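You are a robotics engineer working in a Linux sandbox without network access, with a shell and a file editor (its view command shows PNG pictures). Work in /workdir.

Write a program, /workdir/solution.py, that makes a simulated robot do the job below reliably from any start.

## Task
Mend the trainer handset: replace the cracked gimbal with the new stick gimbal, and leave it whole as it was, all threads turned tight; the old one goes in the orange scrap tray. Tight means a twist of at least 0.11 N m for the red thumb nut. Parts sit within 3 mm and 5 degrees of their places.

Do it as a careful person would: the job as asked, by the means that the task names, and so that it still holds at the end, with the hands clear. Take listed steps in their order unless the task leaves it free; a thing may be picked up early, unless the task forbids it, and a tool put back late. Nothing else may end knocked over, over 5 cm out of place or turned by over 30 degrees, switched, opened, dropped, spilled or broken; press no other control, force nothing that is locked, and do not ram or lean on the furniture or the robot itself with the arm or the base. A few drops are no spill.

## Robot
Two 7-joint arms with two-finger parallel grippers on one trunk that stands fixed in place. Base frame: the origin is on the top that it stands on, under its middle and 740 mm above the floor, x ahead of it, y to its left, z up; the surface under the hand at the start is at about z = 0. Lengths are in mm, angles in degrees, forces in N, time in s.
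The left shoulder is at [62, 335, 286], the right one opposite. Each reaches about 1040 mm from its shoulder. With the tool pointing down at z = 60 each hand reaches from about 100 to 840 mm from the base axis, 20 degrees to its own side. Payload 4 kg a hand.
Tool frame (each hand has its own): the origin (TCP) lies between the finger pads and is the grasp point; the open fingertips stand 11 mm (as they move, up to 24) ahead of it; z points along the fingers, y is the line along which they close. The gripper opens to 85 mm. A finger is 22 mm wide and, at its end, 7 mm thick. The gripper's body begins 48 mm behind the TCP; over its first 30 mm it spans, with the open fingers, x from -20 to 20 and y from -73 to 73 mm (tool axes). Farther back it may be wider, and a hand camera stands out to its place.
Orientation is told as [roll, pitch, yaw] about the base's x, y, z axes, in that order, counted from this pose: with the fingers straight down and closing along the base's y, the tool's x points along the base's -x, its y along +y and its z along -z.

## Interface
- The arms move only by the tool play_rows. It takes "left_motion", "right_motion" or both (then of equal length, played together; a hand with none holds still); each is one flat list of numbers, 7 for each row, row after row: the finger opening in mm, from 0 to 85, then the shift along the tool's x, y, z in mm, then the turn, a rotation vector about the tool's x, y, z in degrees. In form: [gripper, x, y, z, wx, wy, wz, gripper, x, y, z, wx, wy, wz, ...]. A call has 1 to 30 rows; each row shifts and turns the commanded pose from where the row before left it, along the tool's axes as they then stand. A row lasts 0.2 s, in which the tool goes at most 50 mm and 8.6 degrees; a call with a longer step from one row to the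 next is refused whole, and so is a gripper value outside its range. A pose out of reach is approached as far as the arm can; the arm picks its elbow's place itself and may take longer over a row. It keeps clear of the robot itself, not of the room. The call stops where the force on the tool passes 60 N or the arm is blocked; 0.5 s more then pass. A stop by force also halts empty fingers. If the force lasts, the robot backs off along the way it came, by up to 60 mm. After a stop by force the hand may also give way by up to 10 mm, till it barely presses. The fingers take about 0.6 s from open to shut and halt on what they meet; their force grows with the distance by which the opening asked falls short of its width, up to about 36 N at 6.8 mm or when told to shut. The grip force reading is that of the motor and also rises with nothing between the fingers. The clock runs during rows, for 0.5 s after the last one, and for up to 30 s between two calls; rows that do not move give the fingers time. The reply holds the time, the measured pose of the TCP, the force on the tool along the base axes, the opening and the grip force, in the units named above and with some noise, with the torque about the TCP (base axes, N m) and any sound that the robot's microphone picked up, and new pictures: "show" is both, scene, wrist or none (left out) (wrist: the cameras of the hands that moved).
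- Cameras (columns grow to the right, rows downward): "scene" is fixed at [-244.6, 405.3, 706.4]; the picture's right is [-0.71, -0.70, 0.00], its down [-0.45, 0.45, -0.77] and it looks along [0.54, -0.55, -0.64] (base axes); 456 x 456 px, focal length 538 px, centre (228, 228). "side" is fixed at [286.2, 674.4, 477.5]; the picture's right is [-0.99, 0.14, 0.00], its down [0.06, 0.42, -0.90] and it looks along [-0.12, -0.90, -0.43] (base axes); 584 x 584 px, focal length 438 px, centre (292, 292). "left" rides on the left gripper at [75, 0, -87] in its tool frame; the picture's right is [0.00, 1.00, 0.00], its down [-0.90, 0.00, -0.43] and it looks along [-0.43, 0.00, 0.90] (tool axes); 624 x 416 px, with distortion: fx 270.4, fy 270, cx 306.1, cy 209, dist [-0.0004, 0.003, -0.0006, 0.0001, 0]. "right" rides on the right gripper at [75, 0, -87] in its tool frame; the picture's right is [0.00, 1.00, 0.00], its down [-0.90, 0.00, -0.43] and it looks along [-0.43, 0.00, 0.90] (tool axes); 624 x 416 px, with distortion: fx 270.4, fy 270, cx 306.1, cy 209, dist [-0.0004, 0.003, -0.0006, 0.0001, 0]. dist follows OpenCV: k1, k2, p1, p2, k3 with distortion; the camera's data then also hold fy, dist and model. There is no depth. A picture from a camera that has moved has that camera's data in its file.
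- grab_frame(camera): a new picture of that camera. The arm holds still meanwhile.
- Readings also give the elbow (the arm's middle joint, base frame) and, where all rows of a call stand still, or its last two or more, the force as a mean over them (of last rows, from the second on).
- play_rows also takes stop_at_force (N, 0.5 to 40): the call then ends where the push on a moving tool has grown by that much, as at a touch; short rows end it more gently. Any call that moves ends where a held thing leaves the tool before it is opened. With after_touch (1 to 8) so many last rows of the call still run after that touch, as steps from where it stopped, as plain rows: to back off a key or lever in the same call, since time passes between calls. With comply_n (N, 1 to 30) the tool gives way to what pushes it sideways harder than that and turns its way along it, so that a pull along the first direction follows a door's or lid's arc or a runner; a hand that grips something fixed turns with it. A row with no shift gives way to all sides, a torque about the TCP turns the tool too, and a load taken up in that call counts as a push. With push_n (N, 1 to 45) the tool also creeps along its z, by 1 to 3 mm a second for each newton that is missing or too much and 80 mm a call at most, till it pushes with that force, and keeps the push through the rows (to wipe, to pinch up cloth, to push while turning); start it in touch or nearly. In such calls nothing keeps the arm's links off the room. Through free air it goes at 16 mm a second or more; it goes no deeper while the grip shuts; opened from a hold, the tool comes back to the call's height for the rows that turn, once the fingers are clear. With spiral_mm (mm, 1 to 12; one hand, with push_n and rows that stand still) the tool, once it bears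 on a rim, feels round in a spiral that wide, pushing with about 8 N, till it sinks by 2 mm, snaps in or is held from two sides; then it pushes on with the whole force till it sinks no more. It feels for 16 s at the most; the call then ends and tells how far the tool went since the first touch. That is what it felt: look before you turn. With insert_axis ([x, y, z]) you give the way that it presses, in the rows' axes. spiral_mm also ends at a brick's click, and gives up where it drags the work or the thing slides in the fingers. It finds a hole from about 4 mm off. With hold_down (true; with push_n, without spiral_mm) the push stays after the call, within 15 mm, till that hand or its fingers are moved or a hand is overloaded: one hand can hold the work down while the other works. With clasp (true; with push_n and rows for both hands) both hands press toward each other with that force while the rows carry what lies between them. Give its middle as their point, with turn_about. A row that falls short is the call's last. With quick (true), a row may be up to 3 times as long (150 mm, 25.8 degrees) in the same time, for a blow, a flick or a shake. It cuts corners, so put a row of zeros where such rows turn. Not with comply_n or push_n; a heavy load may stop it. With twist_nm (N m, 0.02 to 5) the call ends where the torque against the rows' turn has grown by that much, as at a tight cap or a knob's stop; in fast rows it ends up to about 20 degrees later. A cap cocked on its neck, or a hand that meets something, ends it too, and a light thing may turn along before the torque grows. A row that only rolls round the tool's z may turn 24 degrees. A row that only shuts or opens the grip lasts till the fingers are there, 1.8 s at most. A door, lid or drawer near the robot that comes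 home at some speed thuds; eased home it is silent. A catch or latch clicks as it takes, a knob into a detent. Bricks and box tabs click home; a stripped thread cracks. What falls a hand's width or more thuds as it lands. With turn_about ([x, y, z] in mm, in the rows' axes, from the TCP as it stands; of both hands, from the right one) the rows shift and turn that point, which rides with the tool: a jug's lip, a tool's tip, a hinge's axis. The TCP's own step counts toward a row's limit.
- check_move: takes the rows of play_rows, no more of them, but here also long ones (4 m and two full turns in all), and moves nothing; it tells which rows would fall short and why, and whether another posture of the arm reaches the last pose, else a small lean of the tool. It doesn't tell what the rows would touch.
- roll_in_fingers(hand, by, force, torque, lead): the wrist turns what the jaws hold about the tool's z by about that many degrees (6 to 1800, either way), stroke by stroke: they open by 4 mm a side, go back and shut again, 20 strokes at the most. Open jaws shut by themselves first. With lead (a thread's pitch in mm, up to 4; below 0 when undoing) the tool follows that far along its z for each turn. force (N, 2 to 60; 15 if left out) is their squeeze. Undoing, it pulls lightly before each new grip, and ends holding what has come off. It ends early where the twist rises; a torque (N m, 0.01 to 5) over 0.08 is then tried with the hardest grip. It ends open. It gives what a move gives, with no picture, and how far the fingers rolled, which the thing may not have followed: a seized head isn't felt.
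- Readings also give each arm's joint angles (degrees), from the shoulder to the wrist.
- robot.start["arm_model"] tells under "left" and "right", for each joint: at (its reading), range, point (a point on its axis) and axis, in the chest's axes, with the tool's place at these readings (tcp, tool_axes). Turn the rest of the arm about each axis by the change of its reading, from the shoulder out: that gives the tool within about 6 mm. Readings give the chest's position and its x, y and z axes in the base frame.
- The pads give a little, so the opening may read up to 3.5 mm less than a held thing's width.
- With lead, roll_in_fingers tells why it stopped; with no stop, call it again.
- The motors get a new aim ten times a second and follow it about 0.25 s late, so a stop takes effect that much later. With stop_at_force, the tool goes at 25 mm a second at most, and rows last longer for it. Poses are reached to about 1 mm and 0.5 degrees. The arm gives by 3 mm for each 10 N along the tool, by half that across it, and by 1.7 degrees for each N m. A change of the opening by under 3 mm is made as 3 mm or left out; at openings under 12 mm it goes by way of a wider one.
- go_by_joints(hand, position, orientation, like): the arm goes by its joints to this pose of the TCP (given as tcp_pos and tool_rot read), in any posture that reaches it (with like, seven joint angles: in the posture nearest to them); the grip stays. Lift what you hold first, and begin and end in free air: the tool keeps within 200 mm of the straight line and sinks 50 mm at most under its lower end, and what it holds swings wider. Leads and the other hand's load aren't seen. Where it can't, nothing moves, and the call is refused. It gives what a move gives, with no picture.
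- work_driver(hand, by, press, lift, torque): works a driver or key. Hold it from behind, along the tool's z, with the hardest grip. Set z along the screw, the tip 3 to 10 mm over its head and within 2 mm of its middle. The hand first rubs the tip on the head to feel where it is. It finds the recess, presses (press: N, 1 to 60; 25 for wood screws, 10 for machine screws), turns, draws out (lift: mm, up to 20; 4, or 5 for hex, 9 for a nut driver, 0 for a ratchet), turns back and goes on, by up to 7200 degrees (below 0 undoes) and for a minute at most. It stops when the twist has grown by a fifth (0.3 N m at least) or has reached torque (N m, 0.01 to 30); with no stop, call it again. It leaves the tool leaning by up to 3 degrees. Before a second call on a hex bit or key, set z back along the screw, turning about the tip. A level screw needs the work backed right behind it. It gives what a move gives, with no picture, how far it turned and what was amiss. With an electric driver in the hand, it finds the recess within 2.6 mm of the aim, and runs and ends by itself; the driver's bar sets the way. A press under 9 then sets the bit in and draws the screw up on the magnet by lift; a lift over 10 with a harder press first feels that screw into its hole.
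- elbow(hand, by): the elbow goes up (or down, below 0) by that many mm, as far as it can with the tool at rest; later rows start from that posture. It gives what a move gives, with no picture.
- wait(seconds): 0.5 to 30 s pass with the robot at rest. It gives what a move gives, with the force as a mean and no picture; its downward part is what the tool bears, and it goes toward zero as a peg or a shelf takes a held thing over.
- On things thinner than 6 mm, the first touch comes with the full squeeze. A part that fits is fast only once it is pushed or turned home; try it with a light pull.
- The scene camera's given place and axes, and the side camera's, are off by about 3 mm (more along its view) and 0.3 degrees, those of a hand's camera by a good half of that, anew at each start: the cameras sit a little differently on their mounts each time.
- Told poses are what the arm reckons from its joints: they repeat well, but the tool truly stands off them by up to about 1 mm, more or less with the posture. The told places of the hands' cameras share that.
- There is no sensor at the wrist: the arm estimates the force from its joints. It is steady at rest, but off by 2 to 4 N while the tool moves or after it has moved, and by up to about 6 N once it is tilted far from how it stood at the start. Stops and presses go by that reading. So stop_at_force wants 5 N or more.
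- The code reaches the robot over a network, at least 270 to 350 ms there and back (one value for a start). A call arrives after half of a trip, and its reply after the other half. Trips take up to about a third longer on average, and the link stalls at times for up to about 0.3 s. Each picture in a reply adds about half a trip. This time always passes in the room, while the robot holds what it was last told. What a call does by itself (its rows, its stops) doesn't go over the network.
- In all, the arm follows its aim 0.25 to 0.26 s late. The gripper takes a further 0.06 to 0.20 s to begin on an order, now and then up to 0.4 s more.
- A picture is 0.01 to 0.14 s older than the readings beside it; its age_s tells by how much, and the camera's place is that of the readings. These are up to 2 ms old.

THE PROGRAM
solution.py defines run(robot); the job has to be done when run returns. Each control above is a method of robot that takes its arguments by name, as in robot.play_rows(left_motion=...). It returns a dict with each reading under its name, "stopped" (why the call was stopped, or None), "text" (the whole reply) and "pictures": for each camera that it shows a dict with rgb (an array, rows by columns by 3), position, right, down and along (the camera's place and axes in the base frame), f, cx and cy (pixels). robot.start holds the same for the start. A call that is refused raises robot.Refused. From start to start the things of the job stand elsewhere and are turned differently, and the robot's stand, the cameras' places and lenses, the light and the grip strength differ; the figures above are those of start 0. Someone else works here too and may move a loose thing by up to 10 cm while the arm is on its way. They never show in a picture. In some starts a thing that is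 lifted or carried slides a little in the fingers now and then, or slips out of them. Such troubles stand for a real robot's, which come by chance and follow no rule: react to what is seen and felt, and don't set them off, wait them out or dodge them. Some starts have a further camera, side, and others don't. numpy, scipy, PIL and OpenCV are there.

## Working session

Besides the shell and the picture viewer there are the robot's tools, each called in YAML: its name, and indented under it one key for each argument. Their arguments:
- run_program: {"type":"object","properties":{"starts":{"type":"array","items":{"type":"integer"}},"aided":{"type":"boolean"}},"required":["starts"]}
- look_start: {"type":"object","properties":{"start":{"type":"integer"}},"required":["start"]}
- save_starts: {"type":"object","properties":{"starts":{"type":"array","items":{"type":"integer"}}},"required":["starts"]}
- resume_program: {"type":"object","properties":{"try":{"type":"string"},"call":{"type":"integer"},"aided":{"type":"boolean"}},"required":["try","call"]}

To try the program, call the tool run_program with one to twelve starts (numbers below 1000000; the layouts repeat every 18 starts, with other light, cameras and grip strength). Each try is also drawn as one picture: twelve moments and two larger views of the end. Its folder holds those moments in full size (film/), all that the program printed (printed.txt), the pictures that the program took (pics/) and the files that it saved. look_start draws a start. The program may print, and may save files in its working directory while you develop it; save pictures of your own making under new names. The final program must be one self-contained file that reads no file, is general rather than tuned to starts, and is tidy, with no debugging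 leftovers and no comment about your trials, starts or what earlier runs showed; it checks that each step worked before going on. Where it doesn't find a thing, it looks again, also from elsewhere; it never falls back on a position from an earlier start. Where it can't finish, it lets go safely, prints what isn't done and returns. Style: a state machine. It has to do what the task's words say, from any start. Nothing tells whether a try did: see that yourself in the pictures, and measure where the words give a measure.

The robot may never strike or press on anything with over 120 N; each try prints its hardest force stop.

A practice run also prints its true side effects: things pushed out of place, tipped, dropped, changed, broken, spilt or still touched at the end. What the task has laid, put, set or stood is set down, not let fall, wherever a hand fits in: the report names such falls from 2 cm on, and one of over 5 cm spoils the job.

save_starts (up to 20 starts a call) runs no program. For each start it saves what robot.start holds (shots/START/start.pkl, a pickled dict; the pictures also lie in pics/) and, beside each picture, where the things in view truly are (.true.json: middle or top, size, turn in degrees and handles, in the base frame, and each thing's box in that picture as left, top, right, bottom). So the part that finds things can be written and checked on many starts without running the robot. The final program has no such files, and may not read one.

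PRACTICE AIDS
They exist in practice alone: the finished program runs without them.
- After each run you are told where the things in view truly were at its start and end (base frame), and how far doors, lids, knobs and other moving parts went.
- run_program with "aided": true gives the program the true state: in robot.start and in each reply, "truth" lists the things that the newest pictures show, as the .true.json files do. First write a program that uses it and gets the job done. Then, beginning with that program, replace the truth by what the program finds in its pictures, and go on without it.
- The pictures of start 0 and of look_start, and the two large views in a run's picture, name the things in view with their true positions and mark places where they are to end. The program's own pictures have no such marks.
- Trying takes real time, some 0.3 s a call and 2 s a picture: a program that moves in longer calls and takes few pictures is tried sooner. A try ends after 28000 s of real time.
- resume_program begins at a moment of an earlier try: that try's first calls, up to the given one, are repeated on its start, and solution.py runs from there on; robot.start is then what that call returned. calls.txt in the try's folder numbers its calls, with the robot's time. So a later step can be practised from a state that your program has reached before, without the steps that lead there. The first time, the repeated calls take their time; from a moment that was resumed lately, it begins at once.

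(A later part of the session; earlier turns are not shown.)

```bash
cd /workdir && cat src/20_parts* src/30_arm*
```

```text
# ---------------------------------------------------------------- the parts
# The handset's frame stands on the table under the faceplate's lug, with x
# toward a gimbal and y toward the aerial. The faceplate shares that frame.
# A gimbal's or a nut's frame is in the middle of its underside.

POCKET_X, POCKET_Z, POCKET_DEPTH = 47.0, 14.0, 8.0
STUD_Y, STUD_TOP = 51.0, 54.0
PLATE_UNDERSIDE, PLATE_TOP = 38.0, 41.0
THREAD_TOP, PITCH = 45.8, 0.8
THREAD = (THREAD_TOP - PLATE_TOP) / PITCH * 360    # degrees from a nut's seat to the end of its thread
TRAY_FLOOR = 4.0
COMPASS = circle(0, 0, 1, 48)[1]
SHELL = [(-87.6, -69.9), (87.6, -69.9), (83.5, 69.9), (-83.5, 69.9)]


def dial_edges(x, z):
    """A gimbal's white disc and the top of its red stick."""
    return [edge(circle(x, 0, 15.65, 24), z + 24, GREY, False),
            edge(circle(x, 0, 4.9, 12), z + 51.5, REDNESS, False, FAR)]


@functools.lru_cache(None)
def open_body(*filled_sides):
    """The handset without its faceplate, with gimbals on these sides."""
    edges = [SHELL_FOOT, edge(sides(SHELL, 22, 14), PLATE_UNDERSIDE, RED, True, FAR),
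             edge(box(0, 0, 14.5, 36.3, 3, 8), 14.5, BLUE)]
    for side in (-1, 1):
        x = side * POCKET_X
        if side in filled_sides:
            edges += dial_edges(x, POCKET_Z)
        else:
            edges += [edge(box(x, 0, 27.3, 27.3, 4, 6), 21.6, BLUE, True, FAR),
                      edge(box(x, 0, 24.5, 24.5, 4, 6), 21.6, BLUE, False, NEAR),
                      edge(box(x, 0, 24.5, 24.5, 4, 6), POCKET_Z, BLUE, False, FAR)]
    return Shape(180, *edges)


SHELL_FOOT = edge(sides(SHELL, 22, 12), 0, RED, True, NEAR)
PLATE_EDGES = (
    edge(circle(-POCKET_X, 0, 23.3, 32), PLATE_TOP, GREY), edge(circle(POCKET_X, 0, 23.3, 32), PLATE_TOP, GREY),
    edge(box(-48, -52, 21.9, 5.9, 2, 6), PLATE_TOP, RED), edge(box(48, 50, 15, 7.9, 2, 4), PLATE_TOP, GREY),
    edge(box(0, 0, 5.4, 13.3, 3, 4), 58, GREY, True, FAR), edge(box(0, 0, 5.2, 13.5, 3, 4), PLATE_TOP, GREY, True, NEAR))
PLATE = Shape(360, *PLATE_EDGES, guises=tilted([0], (0, 180)))
CLOSED_BODY = Shape(360, *PLATE_EDGES, SHELL_FOOT, edge(sides(SHELL, 22, 12), PLATE_UNDERSIDE, RED, False, NEAR),
                    guises=tilted([0], (0, 180)))
TRAY = Shape(180, edge(box(0, 0, 60.1, 55, 12, 20), 28.6, REDNESS, False, FAR),
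             edge(box(0, 0, 58.8, 52.6, 12, 20), 0, REDNESS, False, NEAR), guises=tilted([0], (0, 90)))

DIAL_EDGES = (*dial_edges(0, 0), edge(circle(0, 0, 5.6, 12), 24, GREY, True, NEAR))
CASE = box(0, 0, 23.55, 23.55, 4, 8)
DIAL = Shape(0, *DIAL_EDGES)
GIMBAL = Shape(90, *DIAL_EDGES, edge(CASE, 23.2, GREY, True, FAR), edge(CASE, 0, GREY, True, NEAR))
TUMBLED_GIMBAL = Shape(
    90, *dial_edges(0, 0), edge(CASE, 23.2, BRIGHTEST, True, FAR), edge(CASE, 0, BRIGHTEST, True, NEAR),
    flanks(33.2, 4, (4, 9, 14, 19), BRIGHTEST), flanks(4.9, 12, (40, 43, 46, 49), REDNESS, False),
    solids=[block(0, 0, 23.55, 23.55, 0, 23.2)], guises=tilted(range(0, 181, 30), (0, 45), 40))

NUT_TOP = edge(circle(0, 0, 10.75, 36), 14, REDNESS, False, FAR), edge(circle(0, 0, 2.3, 8), 14, RED)
NUT = Shape(0, *NUT_TOP, edge(circle(0, 0, 10.4, 20), 4, REDNESS, False, NEAR))
TUMBLED_NUT = Shape(
    0, *NUT_TOP, edge(circle(0, 0, 10.6, 36), 4, REDNESS, False, NEAR), flanks(10.8, 12, (6.5, 9, 11.5), REDNESS, False),
    edge(circle(0, 0, 5.5, 24), 0, REDNESS, False, NEAR), flanks(5.5, 12, (1, 2.5), REDNESS, False),
    edge(circle(0, 0, 2.3, 8), 0, RED, kind=UNDERMARK),
    solids=[drum(0, 0, 10.6, 4, 14), drum(0, 0, 5.5, 0, 8)], guises=tilted(range(0, 181, 30), step=40))

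# Where the fingertips go on a part, the ways the hand may face, and the jaws' openings.
Grasp = collections.namedtuple("Grasp", "z yaws width opening")
BY_LUG = Grasp(44.0, (90, 270), 12.0, 32.0)
BY_SIDES = Grasp(12.0, (0, 90, 180, 270), 48.0, 62.0)
BY_STICK = Grasp(38.0, range(0, 360, 30), 10.0, 32.0)
BY_KNURL = Grasp(2.8, range(0, 360, 30), 22.0, 32.0)


MAX_LEAN = 40.0    # of a hand near the table


def distance_to(solid, points):
    """How far points are outside an upright convex solid."""
    beside = np.max(points[:, :2] @ COMPASS.T - np.max(solid[:, :2] @ COMPASS.T, axis=0), axis=1)
    return np.max([beside, points[:, 2] - solid[:, 2].max(), solid[:, 2].min() - points[:, 2]], axis=0)


class Part:
    """A thing on the table, and where it was last seen."""

    shape = grasp = solids = None
    windows = ()      # outlines through which the camera sees
    traps = ()        # discs (x, y, radius) in which a small thing would lie out of reach
    tumbles = False

    def __init__(self, name):
        self.name = name
        self.hull, self.middle = np.vstack(self.solids), self.solids[0].mean(axis=0)
        self.underside, self.top = self.hull[:, 2].min(), self.hull[:, 2].max()
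        self.radius = np.hypot(self.hull[:, 0], self.hull[:, 1]).max()
        self.seat = None        # the part that it is fitted to or lies in
        self.place = None       # its pose on that part, else on the table
        self.missing = False    # it is not where it was last seen
        self.fallen = False     # it may lie any way, on or against another part
        self.strayed = HERE     # how it has been moved by others

    @property
    def pose(self):
        return self.seat.pose @ self.place if self.seat else self.place

    def put(self, place, seat=None):
        self.seat, self.place = seat, place

    def extent(self, pose=None):
        """How far it reaches toward each point of the compass."""
        return np.max((pose or self.pose).at(self.hull)[:, :2] @ COMPASS.T, axis=0)

    def gap(self, other, pose=None):
        """Its distance from another part, seen from above."""
        return np.max(-self.extent(pose) - np.roll(other.extent(), len(COMPASS) // 2))

    def clearance(self, points):
        """How far each of these points stays from it."""
        return np.min([distance_to(solid, self.pose.inverse().at(points)) for solid in self.solids], axis=0)

    def standing_over(self, z):
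        """The portions of its solids that are higher than z."""
        solids = [self.pose.at(solid) for solid in self.solids]
        return [np.maximum(solid, [-np.inf, -np.inf, z]) for solid in solids if solid[:, 2].max() > z + 3]

    def hold(self, yaw, lean=0.0, aside=0.0):
        """The hand's pose, in the part's frame, for a grasp; from far round, the fingertips just pass its middle."""
        if abs(lean) <= MAX_LEAN:
            tips, deeper = (self.grasp.z + 11 * math.sin(math.radians(abs(lean)))) * UP, 0.0
        else:
            tips, deeper = self.middle, 2.5
        return Pose(tips, about_z(yaw) @ rotation([0, lean, 0])).nudged(
            [aside, 0, fingertip(self.grasp.width) - deeper, 0, 0, 0])

    def holds(self, leans=(0,), asides=(0,)):
        return [self.hold(*values) for values in itertools.product(self.grasp.yaws, leans, asides)]

    def usable(self, holds):
        """These holds, or the only ones that there is room for where it is now."""
        return holds

    def on_table(self, x, y, yaw):
        return Pose.level(x, y, -self.underside, yaw)

    def height(self, pose=None):
        """How high its lowest point is."""
        return (pose or self.pose).at(self.hull)[:, 2].min()

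    def resting_at(self, pose, height):
        return pose.shifted((height - self.height(pose)) * UP)

    def stands_on_table(self):
        return abs(self.pose.p[2] + self.underside) < 3 and self.pose.tilt < 15

    def lying(self, turns, highest):
        return [self.resting_at(Pose(HERE.p, turn), height) for turn in turns for height in range(0, highest + 1, 5)]

    def ways_to_lie(self):
        """Shapes by which to know it after a fall, each with the heights and turns at which it may rest."""
        leans = [rotation([*lean, 0]) for tilt in (0, 12, 24, 36) for lean in circle(0, 0, tilt, tilt // 2 or 1)[0]]
        turns = [lean @ about_z(yaw) for lean in leans for yaw in self.shape.yaws(self.pose.yaw, 32)]
        return [(self.shape, self.lying(turns, 65))]


class Plate(Part):
    shape, grasp = PLATE, BY_LUG
    solids = [prism(SHELL, PLATE_UNDERSIDE, PLATE_TOP), block(0, 0, 6, 14, PLATE_TOP, 58)]
    windows = [at_level(circle(side * POCKET_X, 0, 22, 16)[0], PLATE_TOP) for side in (-1, 1)]


class Tray(Part):
    shape = TRAY
    solids = [block(0, 0, 60, 55, 0, TRAY_FLOOR),
              *(block(side * 57, 0, 3, 55, 0, 30) for side in (-1, 1)),
              *(block(0, side * 52, 60, 3, 0, 30) for side in (-1, 1))]


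class Nut(Part):
    shape, grasp, tumbles = NUT, BY_KNURL, True
    solids = [drum(0, 0, 11.3, 4, 14), drum(0, 0, 5.5, 0, 4)]

    def ways_to_lie(self):
        return [(TUMBLED_NUT, self.lying(tilted((0, 22, 45, 68, 90), step=22), 50))]


class Gimbal(Part):
    """Fallen among dark things, its case may be neither seen nor reached; then the dial and the stick serve."""

    shape, tumbles = GIMBAL, True
    solids = [block(0, 0, 24, 24, 0, 24), drum(0, 0, 5, 24, 52)]

    @property
    def grasp(self):
        return BY_STICK if self.fallen and self.pose.tilt < MAX_LEAN else BY_SIDES

    def usable(self, holds):
        return [self.hold(0), self.hold(180)] if self.seat else holds

    def ways_to_lie(self):
        return [(DIAL, self.lying(tilted((0, 13, 26, 39)), 55)),
                (TUMBLED_GIMBAL, self.lying(tilted((30, 60, 90, 127), (0, 30, 60)), 35))]


class Handset(Part):
    """Its looks change with what is fitted to it."""

    grasp = BY_LUG
    solids = [prism(SHELL, 0, POCKET_Z + POCKET_DEPTH), block(0, 93, 37, 4, 20, 32), block(0, 80, 4, 10, 20, 32),
              *(block(side * 82, 0, 4, 66, 0, PLATE_UNDERSIDE) for side in (-1, 1)),
              *(block(0, side * 66, 82, 4, 0, PLATE_UNDERSIDE) for side in (-1, 1)),
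              *(drum(0, side * STUD_Y, 4, 0, STUD_TOP) for side in (-1, 1))]
    traps = [(side * 20, 88, 26) for side in (-1, 1)]

    def __init__(self, name, plate, gimbals):
        super().__init__(name)
        self.plate, self.gimbals = plate, gimbals

    @property
    def shape(self):
        if self.plate.seat:
            return CLOSED_BODY
        return open_body(*(np.sign(gimbal.place.p[0]) for gimbal in self.gimbals if gimbal.seat is self))


def pocket(side, yaw=0.0):
    return Pose.level(side * POCKET_X, 0, POCKET_Z, yaw)


def stud(side):
    return Pose.level(0, side * STUD_Y, PLATE_TOP, 0)


def damage(view, gimbal):
    """How much of a gimbal's white disc is marked by cracks or the red cross."""
    rings = [at_level(circle(0, 0, radius, 72)[0], 24) for radius in range(8, 14)]
    points = gimbal.at(rings)
    colours, seen = view.sample(view.project(points))
    stick = view.project(gimbal.at([[0, 0, z] for z in range(26, 54, 2)]))
    stick_radius = 7.5 * view.focal[0] / np.linalg.norm(view.camera.p - gimbal.at([0, 0, 52]))
    seen &= np.linalg.norm(view.project(points)[:, :, None] - stick, axis=3).min(axis=2) > stick_radius
    green = colours[..., GREEN]
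    beside = np.minimum(np.roll(green, 4, axis=1), np.roll(green, -4, axis=1))
    marked = (green < 0.85 * beside) | (colours[..., REDNESS] > np.median(colours[..., REDNESS]) + 25)
    return np.sum(marked & seen) / max(np.sum(seen), 100)


# ---------------------------------------------------------------- arms
# A hand's pose has its z axis up when the fingers point down. The camera
# rides on its -x side, and the fingers close along y.

HOVER = 150.0        # TCP height for moves among the parts
HIGH = 370.0         # TCP height for moves over everything on the table
MAX_TWIST = 160.0    # of the last joint, either way
MIN_REACH = 247.0    # from shoulder to wrist, with the elbow nearly folded
ROLL_STEP = 12.0     # degrees a row at which the last joint keeps up
STOWED = (-3.0, 50.0, 100.0)   # shoulder, elbow and wrist angle of an idle arm

# Balls (x, y, z, radius) that fill the hand, its half-open fingertips, and the mast as capsules.
HAND_BALLS = np.array([
    (0, 30, 0, 18), (0, -30, 0, 18), (0, 45, 55, 28), (0, -45, 55, 28), (0, 0, 105, 42), (42, 0, 105, 26),
    (-80, 0, 98, 22), (-58, 28, 152, 22), (-58, -28, 152, 22), (0, 0, 170, 48), (0, 0, 240, 48), (0, 0, 310, 52)], float)
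MAST = [((0, 0, 0), (0, 0, 40), 52), ((-90, 0, 95), (60, 0, 95), 30), ((0, 0, 100), (-170, 0, 800), 25),
        ((-150, 0, 800), (-150, 0, 900), 70)]


def fingertip(opening):
    """How far the fingertips stand ahead of the TCP."""
    return float(np.interp(opening, [0, 12, 22, 35, 48, 60, 85], [24.4, 24.7, 24.5, 23.3, 21.6, 19.2, 11.3]))


def hand_outline(opening):
    """Balls on the fingers' faces and in the rest of the hand."""
    sections = (0, 11, 7), (12, 11, 8), (24, 11, 10), (37, 12, 14), (50, 14, 28), (65, 20, 40)
    fingers = [(x, side * (opening / 2 + share * thickness), back - fingertip(opening), 0)
               for back, half_width, thickness in sections for x in np.linspace(-half_width, half_width, 5)
               for side in (-1, 1) for share in (0, 0.5, 1)]
    return np.vstack([fingers, HAND_BALLS[4:]])


def gap_to(balls, capsules):
    gap = np.inf
    for a, b, radius in capsules:
        a, span = np.asarray(a, float), np.subtract(b, a)
        share = np.clip((balls[:, :3] - a) @ span / (span @ span), 0, 1)
        distance = np.linalg.norm(balls[:, :3] - a - share[:, None] * span, axis=1)
        gap = min(gap, np.min(distance - balls[:, 3]) - radius)
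    return gap


class Arm:
    """One arm: its geometry, its latest readings and its moves."""

    def __init__(self, robot, hand, readings):
        self.robot, self.hand, self.readings = robot, hand, readings
        self.side = 1 if hand == "left" else -1
        model = robot.start["arm_model"][hand]
        chest = Pose(robot.start["chest position"], np.transpose(robot.start["chest axes"]))
        self.zero, self.pivots = np.array(model["at"]), chest.at(model["point"])
        self.axes = np.array(model["axis"]) @ chest.R.T
        self.axes /= np.linalg.norm(self.axes, axis=1, keepdims=True)
        self.at_zero = chest @ Pose(model["tcp"], np.transpose(model["tool_axes"]) @ TOOL_DOWN)
        self.shoulder = np.array([*self.pivots[0, :2], self.pivots[1, 2]])
        chain = [self.pivots[1], self.pivots[3], self.pivots[5], self.at_zero.p]
        self.upper, self.fore, self.wrist_back = np.linalg.norm(np.diff(chain, axis=0), axis=1)
        self.home = self.pose
        self.aim = self.pose    # the commanded pose, from which rows count
        self.stow_joints = np.array([-self.side * self.azimuth(self.home), STOWED[0], 0, STOWED[1], 0, STOWED[2], 0])
        self.stowed = False
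        self.grip = float(np.clip(self.opening, 0, 85))
        self.mount = None

    # readings

    @property
    def pose(self):
        turn = Rotation.from_euler("xyz", self.readings[self.hand + "_tool_rot"], degrees=True)
        return Pose(self.readings[self.hand + "_tcp_pos"], turn.as_matrix())

    @property
    def opening(self):
        return self.readings[self.hand + "_grip_width"]

    @property
    def joints(self):
        return np.array(self.readings[self.hand + "_joint angles"])

    def note(self, reply):
        self.readings.update(reply)
        return reply

    def look(self):
        reply = self.note(self.robot.grab_frame(camera=self.hand))
        return View(reply["pictures"][self.hand], self.opening, self.mount)

    # geometry

    def forward(self, joints):
        """The hand's pose, and where the shoulder, elbow and wrist are."""
        frame, pivots = Pose(np.zeros(3), np.eye(3)), []
        for pivot, turn in zip(self.pivots, rotation(self.axes * (joints - self.zero)[:, None])):
            pivots.append(frame.at(pivot))
            frame = frame @ Pose(pivot - turn @ pivot, turn)
        return frame @ self.at_zero, pivots[1::2]

    def wrist(self, pose):
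        return pose.p + self.wrist_back * pose.R[:, 2]

    def azimuth(self, pose):
        return heading(self.wrist(pose) - self.shoulder)

    def twist(self, pose):
        """The hand's yaw against the arm; zero with the camera on the far side."""
        return wrap(pose.yaw - self.azimuth(pose) - 180)

    def facing(self, point, twist=0.0):
        """The hand straight down at a point, with this twist."""
        return Pose.level(*point, heading(np.subtract(point, self.shoulder)) + 180 + twist)

    def perch(self, azimuth, radius=330.0, twist=0.0):
        """The hand straight down, high over everything on the table."""
        return self.facing(Pose.level(*self.shoulder[:2], HIGH, azimuth).at([radius, 0, 0]), twist)

    def elbow(self, pose, swivel=0.0):
        """The elbow for this pose, swung that far from its highest; None out of reach."""
        line = self.wrist(pose) - self.shoulder
        length = np.linalg.norm(line)
        if not MIN_REACH < length < self.upper + self.fore - 12 or flat(line) < 120:
            return None
        line /= length
        along = (self.upper ** 2 - self.fore ** 2 + length ** 2) / (2 * length)
        lift = rotation(swivel * line) @ (UP - line * line[2])
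        return self.shoulder + along * line + math.sqrt(self.upper ** 2 - along ** 2) * lift / np.linalg.norm(lift)

    def posture(self, pose):
        """Joint angles for a pose, with the elbow at its highest."""
        def errors(joints):
            reached = self.forward(joints)[0]
            return np.r_[reached.p - pose.p, 4 * turn_of(reached.R @ pose.R.T), joints[2]]
        guess = [-self.side * self.azimuth(pose), 35, 0, 100, 0, 45, -self.side * self.twist(pose)]
        return least_squares(errors, guess).x

    def stowed_capsules(self):
        hand, (shoulder, elbow, wrist) = self.forward(self.stow_joints)
        return [(self.shoulder * [1, 1, 0], shoulder, 52), (shoulder, elbow, 52), (elbow, wrist, 48),
                (wrist, hand.p, 75)]

    # moves

    def play(self, poses, **options):
        """Move through these poses, one a row; tells why it stopped, if it did."""
        for first in range(0, len(poses), 30):
            motion = []
            for pose in poses[first:first + 30]:
                step = self.aim.inverse() @ pose
                shift, turn = np.round([step.p, turn_of(step.R)], 1)    # rows are read to a tenth
                self.aim = self.aim @ Pose(shift, rotation(turn))
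                motion += [self.grip, *(TOOL_DOWN @ shift).tolist(), *(TOOL_DOWN @ turn).tolist()]
            stopped = self.note(self.robot.play_rows(**{self.hand + "_motion": motion}, **options))["stopped"]
            error = self.aim.inverse() @ self.pose
            if stopped or "push_n" in options or np.linalg.norm(error.p) > 3 or np.linalg.norm(turn_of(error.R)) > 2:
                self.aim = self.pose
            if stopped:
                return stopped
        return None

    def line_to(self, goal, step, start=None, bend=0.0):
        """Poses along a line, turning the way that keeps the last joint in range.

        With bend 1 the line becomes an arc round the arm's base.
        """
        start = start or self.aim
        turn = self.twist(goal) - self.twist(start) + wrap(self.azimuth(goal) - self.azimuth(start))
        turn = wrap(turn) if abs(wrap(turn)) < 30 else turn
        lean = turn_of(start.turned(turn).R.T @ goal.R)
        first, last = (complex(*(pose.p - self.shoulder)[:2]) for pose in (start, goal))
        rows = math.ceil(max(np.linalg.norm(goal.p - start.p) / step, math.hypot(turn, *lean) / 7, 1))
        poses = []
        for share in np.arange(1, rows + 1) / rows:
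            bulge = bend * (first * (last / first) ** share - first - share * (last - first))
            poses.append(Pose(start.p + share * (goal.p - start.p) + [bulge.real, bulge.imag, 0],
                              start.turned(share * turn).R @ rotation(share * lean)))
        return poses

    def glide(self, *way, step=30.0, **options):
        """Move by straight lines through these poses; nothing may be in the way."""
        poses = [pose for start, goal in zip((self.aim, *way), way) for pose in self.line_to(goal, step, start)]
        stopped = self.play(poses, **options)
        if stopped:
            raise Setback(f"the {self.hand} hand was stopped: {stopped}")
        if np.linalg.norm(self.pose.p - way[-1].p) > 6:
            raise Setback(f"the {self.hand} hand fell short")

    def creep(self, goal):
        """Glide slowly, ready to stop at a touch."""
        self.glide(goal, step=5.0, stop_at_force=12)

    def feel(self, goal, step, force):
        """Go toward the goal until the hand meets something; tells whether it did."""
        return bool(self.play(self.line_to(goal, step), stop_at_force=force))

    def roll(self, angle, climb=0.0, step=ROLL_STEP, **options):
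        """Turn about the vertical; tells how far it got, and why it stopped."""
        start, rows = self.aim, math.ceil(abs(angle) / step)
        stopped = self.play([start.turned(share * angle).shifted(share * climb * UP)
                             for share in np.arange(1, rows + 1) / rows], **options)
        return self.twist(self.pose) - self.twist(start), stopped

        self.grip = float(opening)
        self.note(self.robot.play_rows(**{self.hand + "_motion": [self.grip] + [0.0] * 6}))

    def rise(self, height):
        if self.aim.p[2] < height - 5:
            self.glide(self.aim.at_height(height))

    def swing(self, joints):
        """Go to a posture by the joints."""
        goal = self.forward(joints)[0]
        position = np.round(goal.p, 1)
        angles = np.round(Rotation.from_matrix(goal.R).as_euler("xyz", degrees=True), 1)
        for _ in range(3):
            with contextlib.suppress(self.robot.Refused):
                reply = self.note(self.robot.go_by_joints(
                    hand=self.hand, position=position.tolist(), orientation=angles.tolist(), like=joints.tolist()))
                break
        else:
            raise NoWay(f"the {self.hand} arm finds no way to {position}")
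        self.aim, self.stowed = Pose(position, Rotation.from_euler("xyz", angles, degrees=True).as_matrix()), False
        if reply["stopped"]:
            self.aim = self.pose
            raise Setback(f"the {self.hand} arm was stopped: {reply['stopped']}")
```

```bash
cd /workdir && cat src/40_plan*
```

```text
# ---------------------------------------------------------------- planning

class Table:
    """A map of where the table is known to have nothing tall on it."""

    CELL = 5.0
    XS, YS = np.arange(-500, 1000, CELL), np.arange(-1100, 1100, CELL)
    TALLEST = 280.0

    def __init__(self, views, discs, hands):
        """Grow the smooth surface outward from discs (x, y, radius) that stand on it."""
        low = np.zeros((len(self.XS), len(self.YS)), np.uint8)
        for x, y, radius in discs:
            cv2.circle(low, self.cell([x, y])[::-1], int(radius / self.CELL), 1, -1)
        seeds = cv2.dilate(low, np.ones((7, 7))) > low
        for view in views:
            low |= self.bare_cells(view, seeds)
        low = cv2.morphologyEx(low, cv2.MORPH_CLOSE, cv2.getStructuringElement(cv2.MORPH_ELLIPSE, (7, 7)))
        _, labels = cv2.connectedComponents(1 - low, connectivity=4)
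        low |= np.bincount(labels.ravel())[labels] < 300
        self.room = self.signed_distance(low)
        corners = np.vstack([cv2.findNonZero(low)[:, 0], [self.cell(hand)[::-1] for hand in hands]])
        indoors = cv2.fillConvexPoly(np.zeros_like(low), cv2.convexHull(corners.astype(np.int32)), 1)
        self.indoors = self.signed_distance(indoors)

    def bare_cells(self, view, seeds):
        logs = np.log(cv2.GaussianBlur(view.image, (0, 0), 0.8) + 12)
        slope = np.hypot(cv2.Sobel(logs, -1, 1, 0), cv2.Sobel(logs, -1, 0, 1)).max(axis=2) / 8
        smooth = cv2.erode((slope < 0.02).astype(np.uint8), np.ones((2, 2))) & view.clear
        x, y = np.meshgrid(self.XS, self.YS, indexing="ij")
        pixels = view.project(np.stack([x, y, 0 * x], axis=-1)).astype(np.float32)
        cells = cv2.remap(smooth, pixels, None, cv2.INTER_NEAREST)
        cells &= np.hypot(x - view.camera.p[0], y - view.camera.p[1]) < 1.5 * view.camera.p[2]
        cells = cv2.morphologyEx(cells, cv2.MORPH_OPEN, cv2.getStructuringElement(cv2.MORPH_ELLIPSE, (9, 9)))
        _, labels = cv2.connectedComponents(cells, connectivity=4)
        touching = np.bincount(labels[seeds], minlength=labels.max() + 1)
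        large = np.bincount(labels.ravel()) > 1200
        brightness = np.bincount(labels.ravel(), view.sample(pixels)[0][..., GREY].ravel()) / np.bincount(labels.ravel())
        kept = np.flatnonzero((touching > 20) & large)
        kept = kept[kept > 0]
        kept = kept[brightness[kept] > 0.7 * brightness[kept].max(initial=0)]
        return np.isin(labels, kept).astype(np.uint8)

    def signed_distance(self, region):
        inside, outside = (cv2.distanceTransform(mask, cv2.DIST_L2, 5) for mask in (region, 1 - region))
        return (inside - outside) * self.CELL

    def cell(self, point):
        return int(round((point[0] - self.XS[0]) / self.CELL)), int(round((point[1] - self.YS[0]) / self.CELL))

    def read(self, layer, points):
        points = np.asarray(points, float)
        i = np.clip(np.round((points[..., 0] - self.XS[0]) / self.CELL).astype(int), 0, len(self.XS) - 1)
        j = np.clip(np.round((points[..., 1] - self.YS[0]) / self.CELL).astype(int), 0, len(self.YS) - 1)
        return layer[i, j]

    def clearance(self, balls):
        """How far balls stay from unknown ground, which is taken to rise steeply."""
        beside = self.read(self.room, balls) + balls[:, 2] / 3
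        return np.min(np.maximum(beside, balls[:, 2] - self.TALLEST) - balls[:, 3])


ELBOW_SHARE = 0.3    # of a roll of the hand, which the arm makes by swinging its elbow
LEANS = (0, 10, -10, 20, -20, 30, -30, 36, -36)
HEADROOM = 14.0      # under a part that is being carried
STANDOFF = 22.0      # of the hand from a grasp, for the last look
Plan = collections.namedtuple("Plan", "cost arm hold goal")
Stroke = collections.namedtuple("Stroke", "middle half")


def hand_balls(pose, balls=HAND_BALLS):
    return np.column_stack([pose.at(balls[:, :3]), balls[:, 3]])


def standoff(pose):
    return pose.nudged([0, 0, STANDOFF, 0, 0, 0])


def link_balls(shoulder, elbow, wrist):
    return np.array([[*(elbow + share * (end - elbow)), 48] for end in (wrist, shoulder) for share in (0, 0.33, 0.66)])


class Planner:
    """Chooses arms, grasps, ways and resting places."""

    def __init__(self, arms, parts):
        self.arms, self.parts = arms, parts
        self.obstacles = {arm: MAST + other.stowed_capsules() for arm, other in zip(arms, arms[::-1])}
        self.columns = {arm: [(arm.shoulder * [1, 1, 0], arm.shoulder, 50)] for arm in arms}
        self.feet = [(0, 0, 90)] + [(*arm.shoulder[:2], 65) for arm in arms]
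        self.table = None

    def map_table(self, views):
        discs = self.feet + [(*part.pose.p[:2], part.radius + 10) for part in self.loose()]
        self.table = Table(views, discs, [arm.home.p for arm in self.arms])

    def loose(self, but=None):
        """The parts that stand on the table itself."""
        return [part for part in self.parts if part.place and not part.seat and part is not but]

    def others(self, part):
        """The parts that have been found, but for this one and what sits on it."""
        return [other for other in self.parts if other.place and part not in (other, other.seat)]

    # poses

    def gaps(self, arm, pose, swivel=0.0, load=None):
        """Clearances from the robot and the parts, from the room, and of the elbow from the walls.

        A load is a part and the hold on it. What lies right by a fallen one is left to leeway().
        """
        elbows = [arm.elbow(pose, angle) for angle in {swivel, -swivel}]
        wrist, hand = arm.wrist(pose), hand_balls(pose)
        if elbows[0] is None or abs(arm.twist(pose)) > MAX_TWIST or (wrist - elbows[0]) @ pose.R[:, 2] > 0.38 * arm.fore:
            return -np.inf, 0, 0
        gaps = []
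        held, held_at = (load[0], pose @ load[1].inverse()) if load else (None, None)
        for part in self.loose(held):
            extent = part.extent()
            if np.max(COMPASS @ pose.p[:2] - extent) > 0 and not (held and held.fallen and held.gap(part, held_at) < 30):
                beside = np.max(hand[:, :2] @ COMPASS.T - extent, axis=1)
                gaps.append(np.min(np.maximum(beside, hand[:, 2] - part.pose.p[2] - part.top - 12) - hand[:, 3]) + 10)
        if held:
            hand = np.vstack([hand, at_level(held_at.at(held.hull), 2.0)])
        links = [link_balls(arm.shoulder, elbow, wrist) for elbow in elbows]
        gaps += [gap_to(np.vstack([hand, *links]), self.obstacles[arm]), gap_to(hand, self.columns[arm])]
        return min(gaps), self.table.clearance(hand), self.table.read(self.table.indoors, elbows).min() - 50

    def strain(self, arm, pose, swivel=0.0, load=None):
        """How awkward a hand's pose is; infinite where it can't be taken."""
        near, room, walls = self.gaps(arm, pose, swivel, load)
        if near < 4:
            return np.inf
        reach = np.linalg.norm(arm.wrist(pose) - arm.shoulder)
        return (max(0, 30 - near) + max(0, 15 - room) + max(0, 10 - walls) + 0.05 * abs(arm.twist(pose))
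                + 0.3 * max(0, 285 - reach, reach - 690) + pose.tilt)

    def visit(self, arm, pose, swivel=0.0, load=None):
        """The strain of coming down to a pose from above."""
        strain = self.strain(arm, pose, swivel, load)
        return strain if strain == np.inf else max(strain, self.strain(arm, pose.at_height(HOVER), swivel))

    def stroke(self, arm, point):
        """The twists between which the hand can roll the farthest at a point."""
        twists = np.arange(-150, 151, 10)
        gaps = [self.gaps(arm, arm.facing(point, twist)) for twist in twists]
        free = np.array([near > 8 and room > 0 for near, room, _ in gaps])
        for half in range(140, 30, -10):
            middles = [t for t in sorted(twists, key=abs) if abs(t) + half <= 150 and free[abs(twists - t) <= half].all()]
            if middles:
                near, _, walls = self.gaps(arm, arm.facing(point, middles[0]), ELBOW_SHARE * half)
                if near > 8 and walls > 0:
                    return Stroke(float(middles[0]), float(half))
        return None

    def viewpoints(self, arm, point, height):
        """Poses from which a hand sees a point from several sides."""
        middle, half = self.stroke(arm, [*point[:2], height - 25]) or Stroke(0, 40)
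        poses = [arm.facing([*point[:2], height + rise], middle + share * half)
                 for share, rise in ((-1, 25), (-0.35, -25), (0.35, 25), (1, -25))]
        return [pose for pose in poses if np.all(np.greater(self.gaps(arm, pose), (4, -10, -30)))]

    def leeway(self, part, hold):
        """How far the open hand stays from everything as it comes to a fallen part and lifts it."""
        hand, outline = part.pose @ hold, hand_outline(part.grasp.opening)
        poses = hand, hand.shifted(15 * UP), standoff(hand), standoff(hand).shifted(25 * UP)
        balls = np.vstack([hand_balls(pose, outline) for pose in poses])
        gaps = [other.clearance(balls[:, :3]) for other in self.parts if other.place]
        return np.min(np.min([balls[:, 2] + 1.5, *gaps], axis=0) - balls[:, 3])

    # ways

    def way_clear(self, arm, first, last):
        """Whether an arm stays clear of things as it goes straight between two sets of joint angles."""
        gaps = []
        for share in np.linspace(0, 1, 14):
            pose, pivots = arm.forward(first + share * (last - first))
            hand = hand_balls(pose)
            gaps.append([self.table.clearance(hand), pose.p[2] - HOVER + 45,
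                         self.table.read(self.table.indoors, pose.p) - 70,
                         gap_to(np.vstack([hand, link_balls(*pivots)]), self.obstacles[arm])])
        return np.all(np.min(gaps, axis=0) >= np.minimum(15, np.minimum(gaps[0], gaps[-1]) - 5))

    def way(self, arm, joints):
        """The postures through which an empty hand gets to these joint angles."""
        ends = [arm.forward(angles)[0] for angles in (arm.joints, joints)]
        up, over = (arm.posture(arm.perch(arm.azimuth(end), twist=arm.twist(ends[1]))) for end in ends)
        ways = [joints], [up, joints], [over, joints], [up, over, joints]
        return next((way for way in ways if all(self.way_clear(arm, *leg) for leg in zip([arm.joints] + way, way))),
                    ways[-1])

    def route(self, arm, part, hold, source, goal):
        """The cost and the hand's poses of the best way to carry a part, low over what lies between."""
        others, options = self.others(part), []
        for bend in (0, 0.5, 1, -0.5):
            track = [source] + [pose @ hold.inverse() for pose in arm.line_to(goal @ hold, 20, source @ hold, bend)]
            floors = [max([0.0] + [other.pose.p[2] + other.top for other in others if part.gap(other, pose) < 15])
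                      for pose in track]
            way = [part.resting_at(pose, floor + HEADROOM) @ hold
                   for pose, floor in zip(track, maximum_filter1d(floors, 3))]
            strain = max(self.strain(arm, pose, load=(part, hold)) for pose in way[::2])
            options.append((strain + 4 * abs(bend) + 0.03 * sum(floors), way))
        return min(options, key=lambda option: option[0])

    def plan(self, part, source, holds, goals, arms):
        """The easiest way to take a part from its source, by one of the holds, to one of goals(arm, hold)."""
        picks = [(self.visit(arm, source @ hold, load=(part, hold)), arm, hold) for arm in arms for hold in holds]
        plans = []
        for arm in arms:
            for strain, _, hold in sorted((pick for pick in picks if pick[1] is arm), key=lambda pick: pick[0])[:6]:
                for extra, goal in goals(arm, hold) if strain < np.inf else ():
                    change = abs(arm.twist(goal @ hold) - arm.twist(source @ hold))
                    cost = self.visit(arm, goal @ hold, ELBOW_SHARE * change, (part, hold))
                    plans.append(Plan(strain + extra + cost + 0.15 * change + 25 * arm.stowed, arm, hold, goal))
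        plans = sorted((plan for plan in plans if plan.cost < np.inf), key=lambda plan: plan.cost)
        routed = [plan._replace(cost=plan.cost + self.route(plan.arm, part, plan.hold, source, plan.goal)[0])
                  for plan in plans[:8]]
        return min((plan for plan in routed if plan.cost < np.inf), key=lambda plan: plan.cost, default=None)

    def rescue(self, part):
        """A plan that brings a fallen part to a free spot, and as near to upright as it can."""
        goals = {arm: self.resting(part, part.pose, self.free_spots(part, part.pose.p, arm)) for arm in self.arms}
        for (leeway, limit), lean, aside in itertools.product(((2.5, 230), (0.5, np.inf)), range(0, 171, 10), (0, 4, 8)):
            holds = [hold for hold in part.holds({lean, -lean}, {aside, -aside})
                     if (part.pose @ hold).tilt < MAX_LEAN + 5 and self.leeway(part, hold) > leeway]
            plan = self.plan(part, part.pose, holds, lambda arm, hold: goals[arm](arm, hold), self.arms)
            if plan and plan.cost < limit:
                return plan
        return None

    # places

    def free_spots(self, part, near, arm, reserved=(), count=20):
        """Places (with a cost) within an arm's reach to bring a part to from near: spread out, best first."""
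        spots = np.stack(np.meshgrid(self.table.XS[::3], self.table.YS[::3], indexing="ij"), axis=-1).reshape(-1, 2)
        reach = np.hypot(*(spots - arm.shoulder[:2]).T)
        spots, reach = (values[(262 < reach) & (reach < 690)] for values in (spots, reach))
        distance = np.hypot(*(spots - near[:2]).T)
        tracks = np.linspace(near[:2], spots, 16)
        room, over_things = self.table.read(self.table.room, spots), 0
        for x, y, radius in [*self.feet, *reserved]:
            room = np.minimum(room, np.hypot(*(spots - [x, y]).T) - radius)
        for other in self.loose(part):
            beside = np.max(tracks @ COMPASS.T - other.extent(), axis=2)
            room = np.minimum(room, beside[-1] - 15)
            over_things += distance * np.mean(beside < 0.8 * part.radius, axis=0)
            for x, y, radius in other.traps:
                trapped = (np.linalg.norm(tracks - other.pose.at([x, y, 0])[:2], axis=2) < radius) & (part.radius < radius)
                over_things += 4 * distance * np.mean(trapped, axis=0)
        wanted = max(part.radius + 25, 75)
        cost = (0.1 * distance + 0.12 * over_things + np.maximum(0, wanted - room)
                + 0.5 * np.maximum(0, np.maximum(300 - reach, reach - 620)))
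        cost[room < wanted - 27] = np.inf
        found = []
        while len(found) < count and cost.min() < np.inf:
            found.append((cost.min(), spots[cost.argmin()]))
            cost[np.hypot(*(spots - found[-1][1]).T) < 45] = np.inf
        return found

    def resting(self, part, source, spots):
        """Goals that stand the part on these spots, as upright as the hold allows, with little twist on the way."""
        def goals(arm, hold):
            lean = heading([hold.R[2, 2], -hold.R[2, 0]])
            askew = Pose(HERE.p, rotation((np.clip(lean, -MAX_LEAN, MAX_LEAN) - lean) * hold.R[:, 1]))
            for (cost, spot), twist in itertools.product(spots, (0, -45, 45)):
                sweep = heading(spot - arm.shoulder[:2]) - heading(source.p - arm.shoulder)
                yaw = (source @ hold).yaw - hold.yaw + sweep + twist
                yield cost, part.resting_at(Pose.level(*spot, 0, yaw) @ askew, 0)
        return goals

    def fits_in(self, part, pose):
        """Whether a part would stand free at this pose."""
        feet = min(np.max(COMPASS @ [x, y] - part.extent(pose)) - radius for x, y, radius in self.feet)
        gaps = [part.gap(other, pose) for other in self.loose(part)]
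        return min(feet + 15, *gaps, *self.table.read(self.table.room, pose.at(part.hull))) > 15

    def lookouts(self, near):
        """Poses high over the table to look from, the nearest to a point first."""
        options = [(arm, arm.perch(azimuth, radius)) for arm in self.arms
                   for azimuth in range(-120, 121, 30) for radius in (290, 440)]
        options = [(arm, pose) for arm, pose in options
                   if self.table.read(self.table.indoors, pose.p) > 130 and self.strain(arm, pose) < 30]
        chosen = []
        for arm, pose in sorted(options, key=lambda option: flat(option[1].at([60, 0, 0]) - near)):
            if all(flat(pose.p - other.p) > 170 for _, other in chosen):
                chosen.append((arm, pose))
        return chosen
```

```bash
cd /workdir && cat src/50_worker*
```

```text
# ---------------------------------------------------------------- handling

SURE = 0.7           # share of a part's edges in view that must be found
LIKELY = 0.5         # the same, where the part is expected and is seen nowhere else
NUDGES = [(0, 0)] + [tuple(step) for radius, count in ((1.0, 6), (2.0, 10)) for step in circle(0, 0, radius, count)[0]]

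# What is in the fingers, and how it looked in the hand's frame when it was gripped.
Load = collections.namedtuple("Load", "part arm hold looks")


def moved(before, after):
    return flat(after.p - before.p) > 15 or abs(wrap(after.yaw - before.yaw)) > 12


class Worker:
    """Finds, grips, carries and sets down parts."""

    def __init__(self, robot, parts):
        readings = dict(robot.start)
        self.arms = [Arm(robot, hand, readings) for hand in ("left", "right")]
        self.planner = Planner(self.arms, parts)
        self.overviews = []
        self.load = None

    # empty hands

    def swing(self, arm, joints):
        arm.rise(HOVER)
        for posture in self.planner.way(arm, joints):
            arm.swing(posture)

    def stow(self, arm):
        if not arm.stowed:
            self.swing(arm, arm.stow_joints)
            arm.stowed = True

    def travel(self, arm, pose):
        """Bring an empty hand to a pose above the parts, with the other arm out of the way."""
        for other in self.arms:
            if other is not arm:
                self.stow(other)
        self.swing(arm, arm.posture(pose))

    # looking

    def look_round(self):
        """Look over the table with each hand, from near where it is and from high up."""
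        middle = np.mean([point for arm in self.arms for point in (arm.shoulder, arm.home.p)], axis=0)
        for arm in self.arms:
            arm.rise(HIGH - 50)
        for arm in self.arms:
            inward = middle - arm.home.p
            point = arm.home.p + inward * min(1.0, 90 / flat(inward))
            for joints in (arm.posture(arm.facing([*point[:2], HIGH])), arm.stow_joints):
                arm.swing(joints)
                self.overviews.append(arm.look())
            arm.stowed = True
        self.planner.map_table(self.overviews)

    def more_overviews(self, near):
        """Go from one lookout to the next, and give the view from each."""
        for arm, pose in self.planner.lookouts(near):
            with contextlib.suppress(NoWay):
                self.travel(arm, pose)
                self.overviews.append(arm.look())
                self.planner.map_table(self.overviews)
                yield self.overviews[-1]

    def look_about(self, arm, point, height):
        """Go round a point, and give the view of it from each side."""
        for pose in self.planner.viewpoints(arm, point, height):
            with contextlib.suppress(NoWay):
                self.travel(arm, pose)
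                if arm.grip < 60:
                    arm.set_grip(85)
                yield arm.look()

    def look_closely(self, point, height):
        """The same with either arm, rather the one that is at work."""
        arm = min(self.arms, key=lambda arm: (len(self.planner.viewpoints(arm, point, height)) < 2, arm.stowed))
        return self.look_about(arm, point, height)

    def spot(self, part, views, near=None, within=600.0):
        """Search these views for a part that stands on the table; tells whether it is there."""
        attitudes = [part.on_table(0, 0, yaw) for yaw in part.shape.yaws(part.pose.yaw if part.place else 0.0)]
        finds = [found for view in views
                 for found in search([view], part.shape, view.camera.p if near is None else near, within, attitudes)]
        known = part.place is not None and part.shape.period == 360
        for found in sorted(finds, key=lambda f: 0.05 * (known and abs(wrap(f.pose.yaw - part.pose.yaw)) > 90) - f.score):
            free = all(part.gap(other, found.pose) > -10 for other in self.planner.loose(part))
            on_table = self.planner.table.read(self.planner.table.room, found.pose.p) > -part.radius - 40
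            if found.score > SURE and free and on_table:
                part.put(found.pose)
                return True
        return False

    def seek(self, part):
        near = part.pose.p if part.place else np.array([300.0, 0, 0])
        if not any(self.spot(part, [view]) for view in self.more_overviews(near)):
            raise Setback(f"the {part.name} is nowhere to be seen")

    def confirm(self, part, view):
        """Measure where a part is, or the part that it sits on; it has to be about where it was."""
        part = part.seat or part
        expected = part.pose
        found = fit([view], part.shape, expected)
        if found.score > SURE or not self.spot(part, [view], expected.p, 140.0):
            if found.score < LIKELY:
                part.missing = True
                raise Setback(f"the {part.name} is not where it was")
            part.put(found.pose)
        if moved(expected, part.pose):
            part.strayed = part.pose @ expected.inverse() @ part.strayed
            raise Setback(f"the {part.name} has moved")

    def look_past_load(self):
        """A view of what lies beyond the load, once it is seen that the load has not slid."""
        part, arm, hold, looks = self.load
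        view = arm.look()
        found = fit([view], part.shape, arm.pose @ looks, IN_HAND)
        points = part.shape.points
        slide = np.linalg.norm(view.project(found.pose.at(points)) - view.project((arm.pose @ looks).at(points)), axis=1)
        if found.score < 0.4 or np.mean(slide) > 4:
            raise Setback(f"the {part.name} has slid in the fingers")
        pose = arm.pose @ hold.inverse()
        view.hide(pose.at(part.hull), *map(pose.at, part.windows))
        return view

    # gripping and carrying

    def approach(self, arm, part, hold):
        """Bring the open fingers down round a part, with two looks on the way unless it lies askew."""
        self.travel(arm, standoff(part.pose @ hold).at_height(HOVER))
        arm.set_grip(part.grasp.opening)
        for _ in range(2):
            if not part.fallen:
                self.confirm(part, arm.look())
            arm.creep(standoff(part.pose @ hold))
        arm.creep(part.pose @ hold)

    def grip(self, arm, part):
        arm.set_grip(0)
        if not self.feels(arm, part):
            raise Setback(f"the fingers missed the {part.name}")

    def feels(self, arm, part):
        return -5 < arm.opening - part.grasp.width < 3

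    def take(self, arm, part, hold):
        """Note that a gripped part is now the load, and how it looks in the fingers."""
        looks = fit([arm.look()], part.shape, arm.pose @ hold.inverse(), IN_HAND).pose
        self.load = Load(part, arm, hold, arm.pose.inverse() @ looks)
        part.put(part.pose)

    def pick_up(self, part, plan):
        self.approach(plan.arm, part, plan.hold)
        self.grip(plan.arm, part)
        self.take(plan.arm, part, plan.hold)

    def load_pose(self):
        return self.load.arm.pose @ self.load.hold.inverse()

    def carry(self, goal):
        """Lift the load clear and bring it over a goal."""
        part, arm, hold, _ = self.load
        way = self.planner.route(arm, part, hold, arm.aim @ hold.inverse(), goal)[1]
        arm.glide(way[0], step=6.0)
        arm.glide(*way[1:], step=25.0)
        if not self.feels(arm, part):
            raise Setback(f"the {part.name} is no longer in the fingers")

    def lower(self, goal):
        """Let the load down until it stands; tells how far above the goal that is."""
        _, arm, hold, _ = self.load
        height = np.inf
        for _ in range(4):
            arm.feel((goal @ hold).shifted(-5 * UP), 1.5, 6)
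            height, before = self.load_pose().p[2] - goal.p[2], height
            if not self.feels(arm, self.load.part):
                raise Setback(f"the {self.load.part.name} is no longer in the fingers")
            if height < 1.2 or height > before - 0.8:
                break
        return height

    def release(self, place, seat=None):
        part, arm, _, _ = self.load
        arm.set_grip(part.grasp.opening)
        self.load = None
        part.put(place, seat)
        arm.glide(arm.aim.shifted(STANDOFF * UP), step=6.0)
        arm.rise(HOVER)

    def set_down(self, goal):
        """Stand the load on the table, and see where it is."""
        part, arm, _, _ = self.load
        self.carry(goal)
        if self.lower(goal) > 10:
            raise Setback(f"something is in the way of the {part.name}")
        self.release(goal)
        if not part.fallen:
            self.confirm(part, arm.look())

    def park(self, near, reserved=()):
        """Stand the load on a free spot."""
        part, arm, hold, _ = self.load
        source = self.load_pose()
        spots = self.planner.free_spots(part, near, arm, reserved)
        plan = self.planner.plan(part, source, [hold], self.planner.resting(part, source, spots), [arm])
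        if not plan:
            raise Setback(f"there is no room for the {part.name}")
        self.set_down(plan.goal)

    def bring_over(self, seat, place, height):
        """Bring the load to a height above its place on another part, with two looks on the way."""
        _, arm, hold, _ = self.load
        self.carry(seat.pose @ place)
        for _ in range(2):
            self.confirm(seat, self.look_past_load())
            arm.creep((seat.pose @ place @ hold).shifted(height * UP))

    def insert(self, seat, place, depth):
        """Lower the load into a close fit of this depth, feeling round where it bears on the rim."""
        part, arm, hold, _ = self.load
        self.bring_over(seat, place, depth + 4)
        for x, y in NUDGES:
            goal = (seat.pose @ place).shifted([x, y, 0])
            if x or y:
                arm.creep((goal @ hold).shifted((depth + 4) * UP))
            if self.lower(goal) < 3.5:
                return
            arm.glide(arm.aim.at_height((goal @ hold).p[2] + depth + 4), step=4.0)
        raise Setback(f"the {part.name} does not go in")

    def fetch(self, part, holds, goals, arms, stager):
        """Take a part up, ready for one of its goals; where no grasp suits both ends, it is first put elsewhere."""
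        planner = self.planner
        plan = planner.plan(part, part.pose, part.usable(holds), goals, arms)
        if not plan or plan.cost > 135:
            spots = []
            for cost, spot in planner.free_spots(part, part.pose.p, stager):
                onward = planner.plan(part, part.on_table(*spot, 0), holds, goals, arms)
                spots += [(cost + onward.cost, spot)] if onward else []
            leg = planner.plan(part, part.pose, part.usable(part.holds(LEANS)),
                               planner.resting(part, part.pose, spots), self.arms)
            if leg and (not plan or leg.cost < plan.cost):
                self.pick_up(part, leg)
                self.set_down(leg.goal)
                plan = planner.plan(part, part.pose, holds, goals, arms)
        if not plan:
            raise Setback(f"no arm can move the {part.name}")
        self.pick_up(part, plan)
        return plan

    # after a setback

    def free_hands(self):
        """Set down what is held, and draw the hands back."""
        if self.load:
            part, arm, _, _ = self.load
            arm.set_grip(0)
            if self.feels(arm, part):
                self.park(arm.pose.p)
            else:
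                part.put(part.on_table(*self.load_pose().p[:2], self.load_pose().yaw))
                self.load, part.fallen = None, True
        for arm in self.arms:
            if arm.pose.p[2] < HOVER - 5:
                arm.set_grip(max(arm.grip, min(85.0, arm.opening + 12)))
                arm.rise(HOVER)

    def whereabouts(self, part):
        """Points near which a fallen part may lie, the likeliest first."""
        last_seen = part.pose
        yield from last_seen.p + np.vstack([HERE.p, at_level(circle(0, 0, 170, 6)[0], 0)])
        for view in self.more_overviews(last_seen.p):
            if self.spot(part, [view]):
                yield part.pose.p
        part.put(last_seen)

    def sightings(self, part, views, near, within):
        """Places near a point where a fallen part seems to lie, each with its best fit, the likeliest first."""
        others = [other for other in self.planner.others(part) if not other.fallen]

        def free(points):
            gaps = [other.clearance(points) - (8 if type(other) is type(part) else 2) for other in others]
            return np.min([points[:, 2], *gaps], axis=0) > 0

        finds = [found for shape, ways in (part.ways_to_lie() if views else ())
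                 for found in search(views, shape, near, within, ways, IN_SPACE, free, 4 if within > 50 else 2)]
        places = []
        for found in sorted(finds, key=lambda found: -found.score):
            middle = found.pose.at(part.middle)
            if part.height(found.pose) > -5 and all(flat(middle - other) > 25 for other, _ in places):
                places.append((middle, found))
        return places

    def find_fallen(self, part):
        """Find a part that may lie any way: roughly at first, then from close by; gives the close views."""
        for near in self.whereabouts(part):
            wide = list(self.look_closely(near, HOVER + 50))
            for middle, hint in self.sightings(part, wide, near, 110.0)[:2]:
                if hint.score < 0.4:
                    break
                close = list(self.look_closely(middle, HOVER))
                views = close if len(close) > 2 else close + wide
                for view, other in itertools.product(views, self.planner.others(part)):
                    for solid in () if other.fallen else other.standing_over(middle[2]):
                        view.hide(solid)
                for _, found in self.sightings(part, views, middle, 25.0)[:1]:
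                    if found.score > 0.6:
                        part.put(part.resting_at(found.pose, 0) if part.height(found.pose) < 3 else found.pose)
                        return views
        raise Setback(f"the {part.name} is nowhere to be seen")

    def may_stay(self, part):
        """Whether a fallen part can be left where it lies."""
        return part.stands_on_table() and all(part.gap(other) > 20 for other in self.planner.loose(part))

    def retrieve(self, part):
        """Find a part that has fallen, and have it stand upright and free on the table."""
        part.fallen = True
        for _ in range(4):
            views = self.find_fallen(part)
            plan = None if self.may_stay(part) else self.planner.rescue(part)
            if not plan:
                break
            self.pick_up(part, plan)
            self.set_down(plan.goal)
        if not (part.seat or part.stands_on_table() and self.spot(part, views, part.pose.p, 40.0)):
            raise Setback(f"the {part.name} can't be stood up")
        part.fallen = False

    def recover(self):
        self.free_hands()
        for part in self.planner.parts:
            if part.fallen or part.missing and part.tumbles:
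                self.retrieve(part)
            elif part.missing:
                self.seek(part)
            part.missing = False

    def let_go(self):
        """Put down what is held where it is, and leave it."""
        if self.load:
            part = self.load.part
            self.lower(part.on_table(*self.load_pose().p[:2], self.load_pose().yaw))
            self.release(self.load_pose())
        self.free_hands()
```

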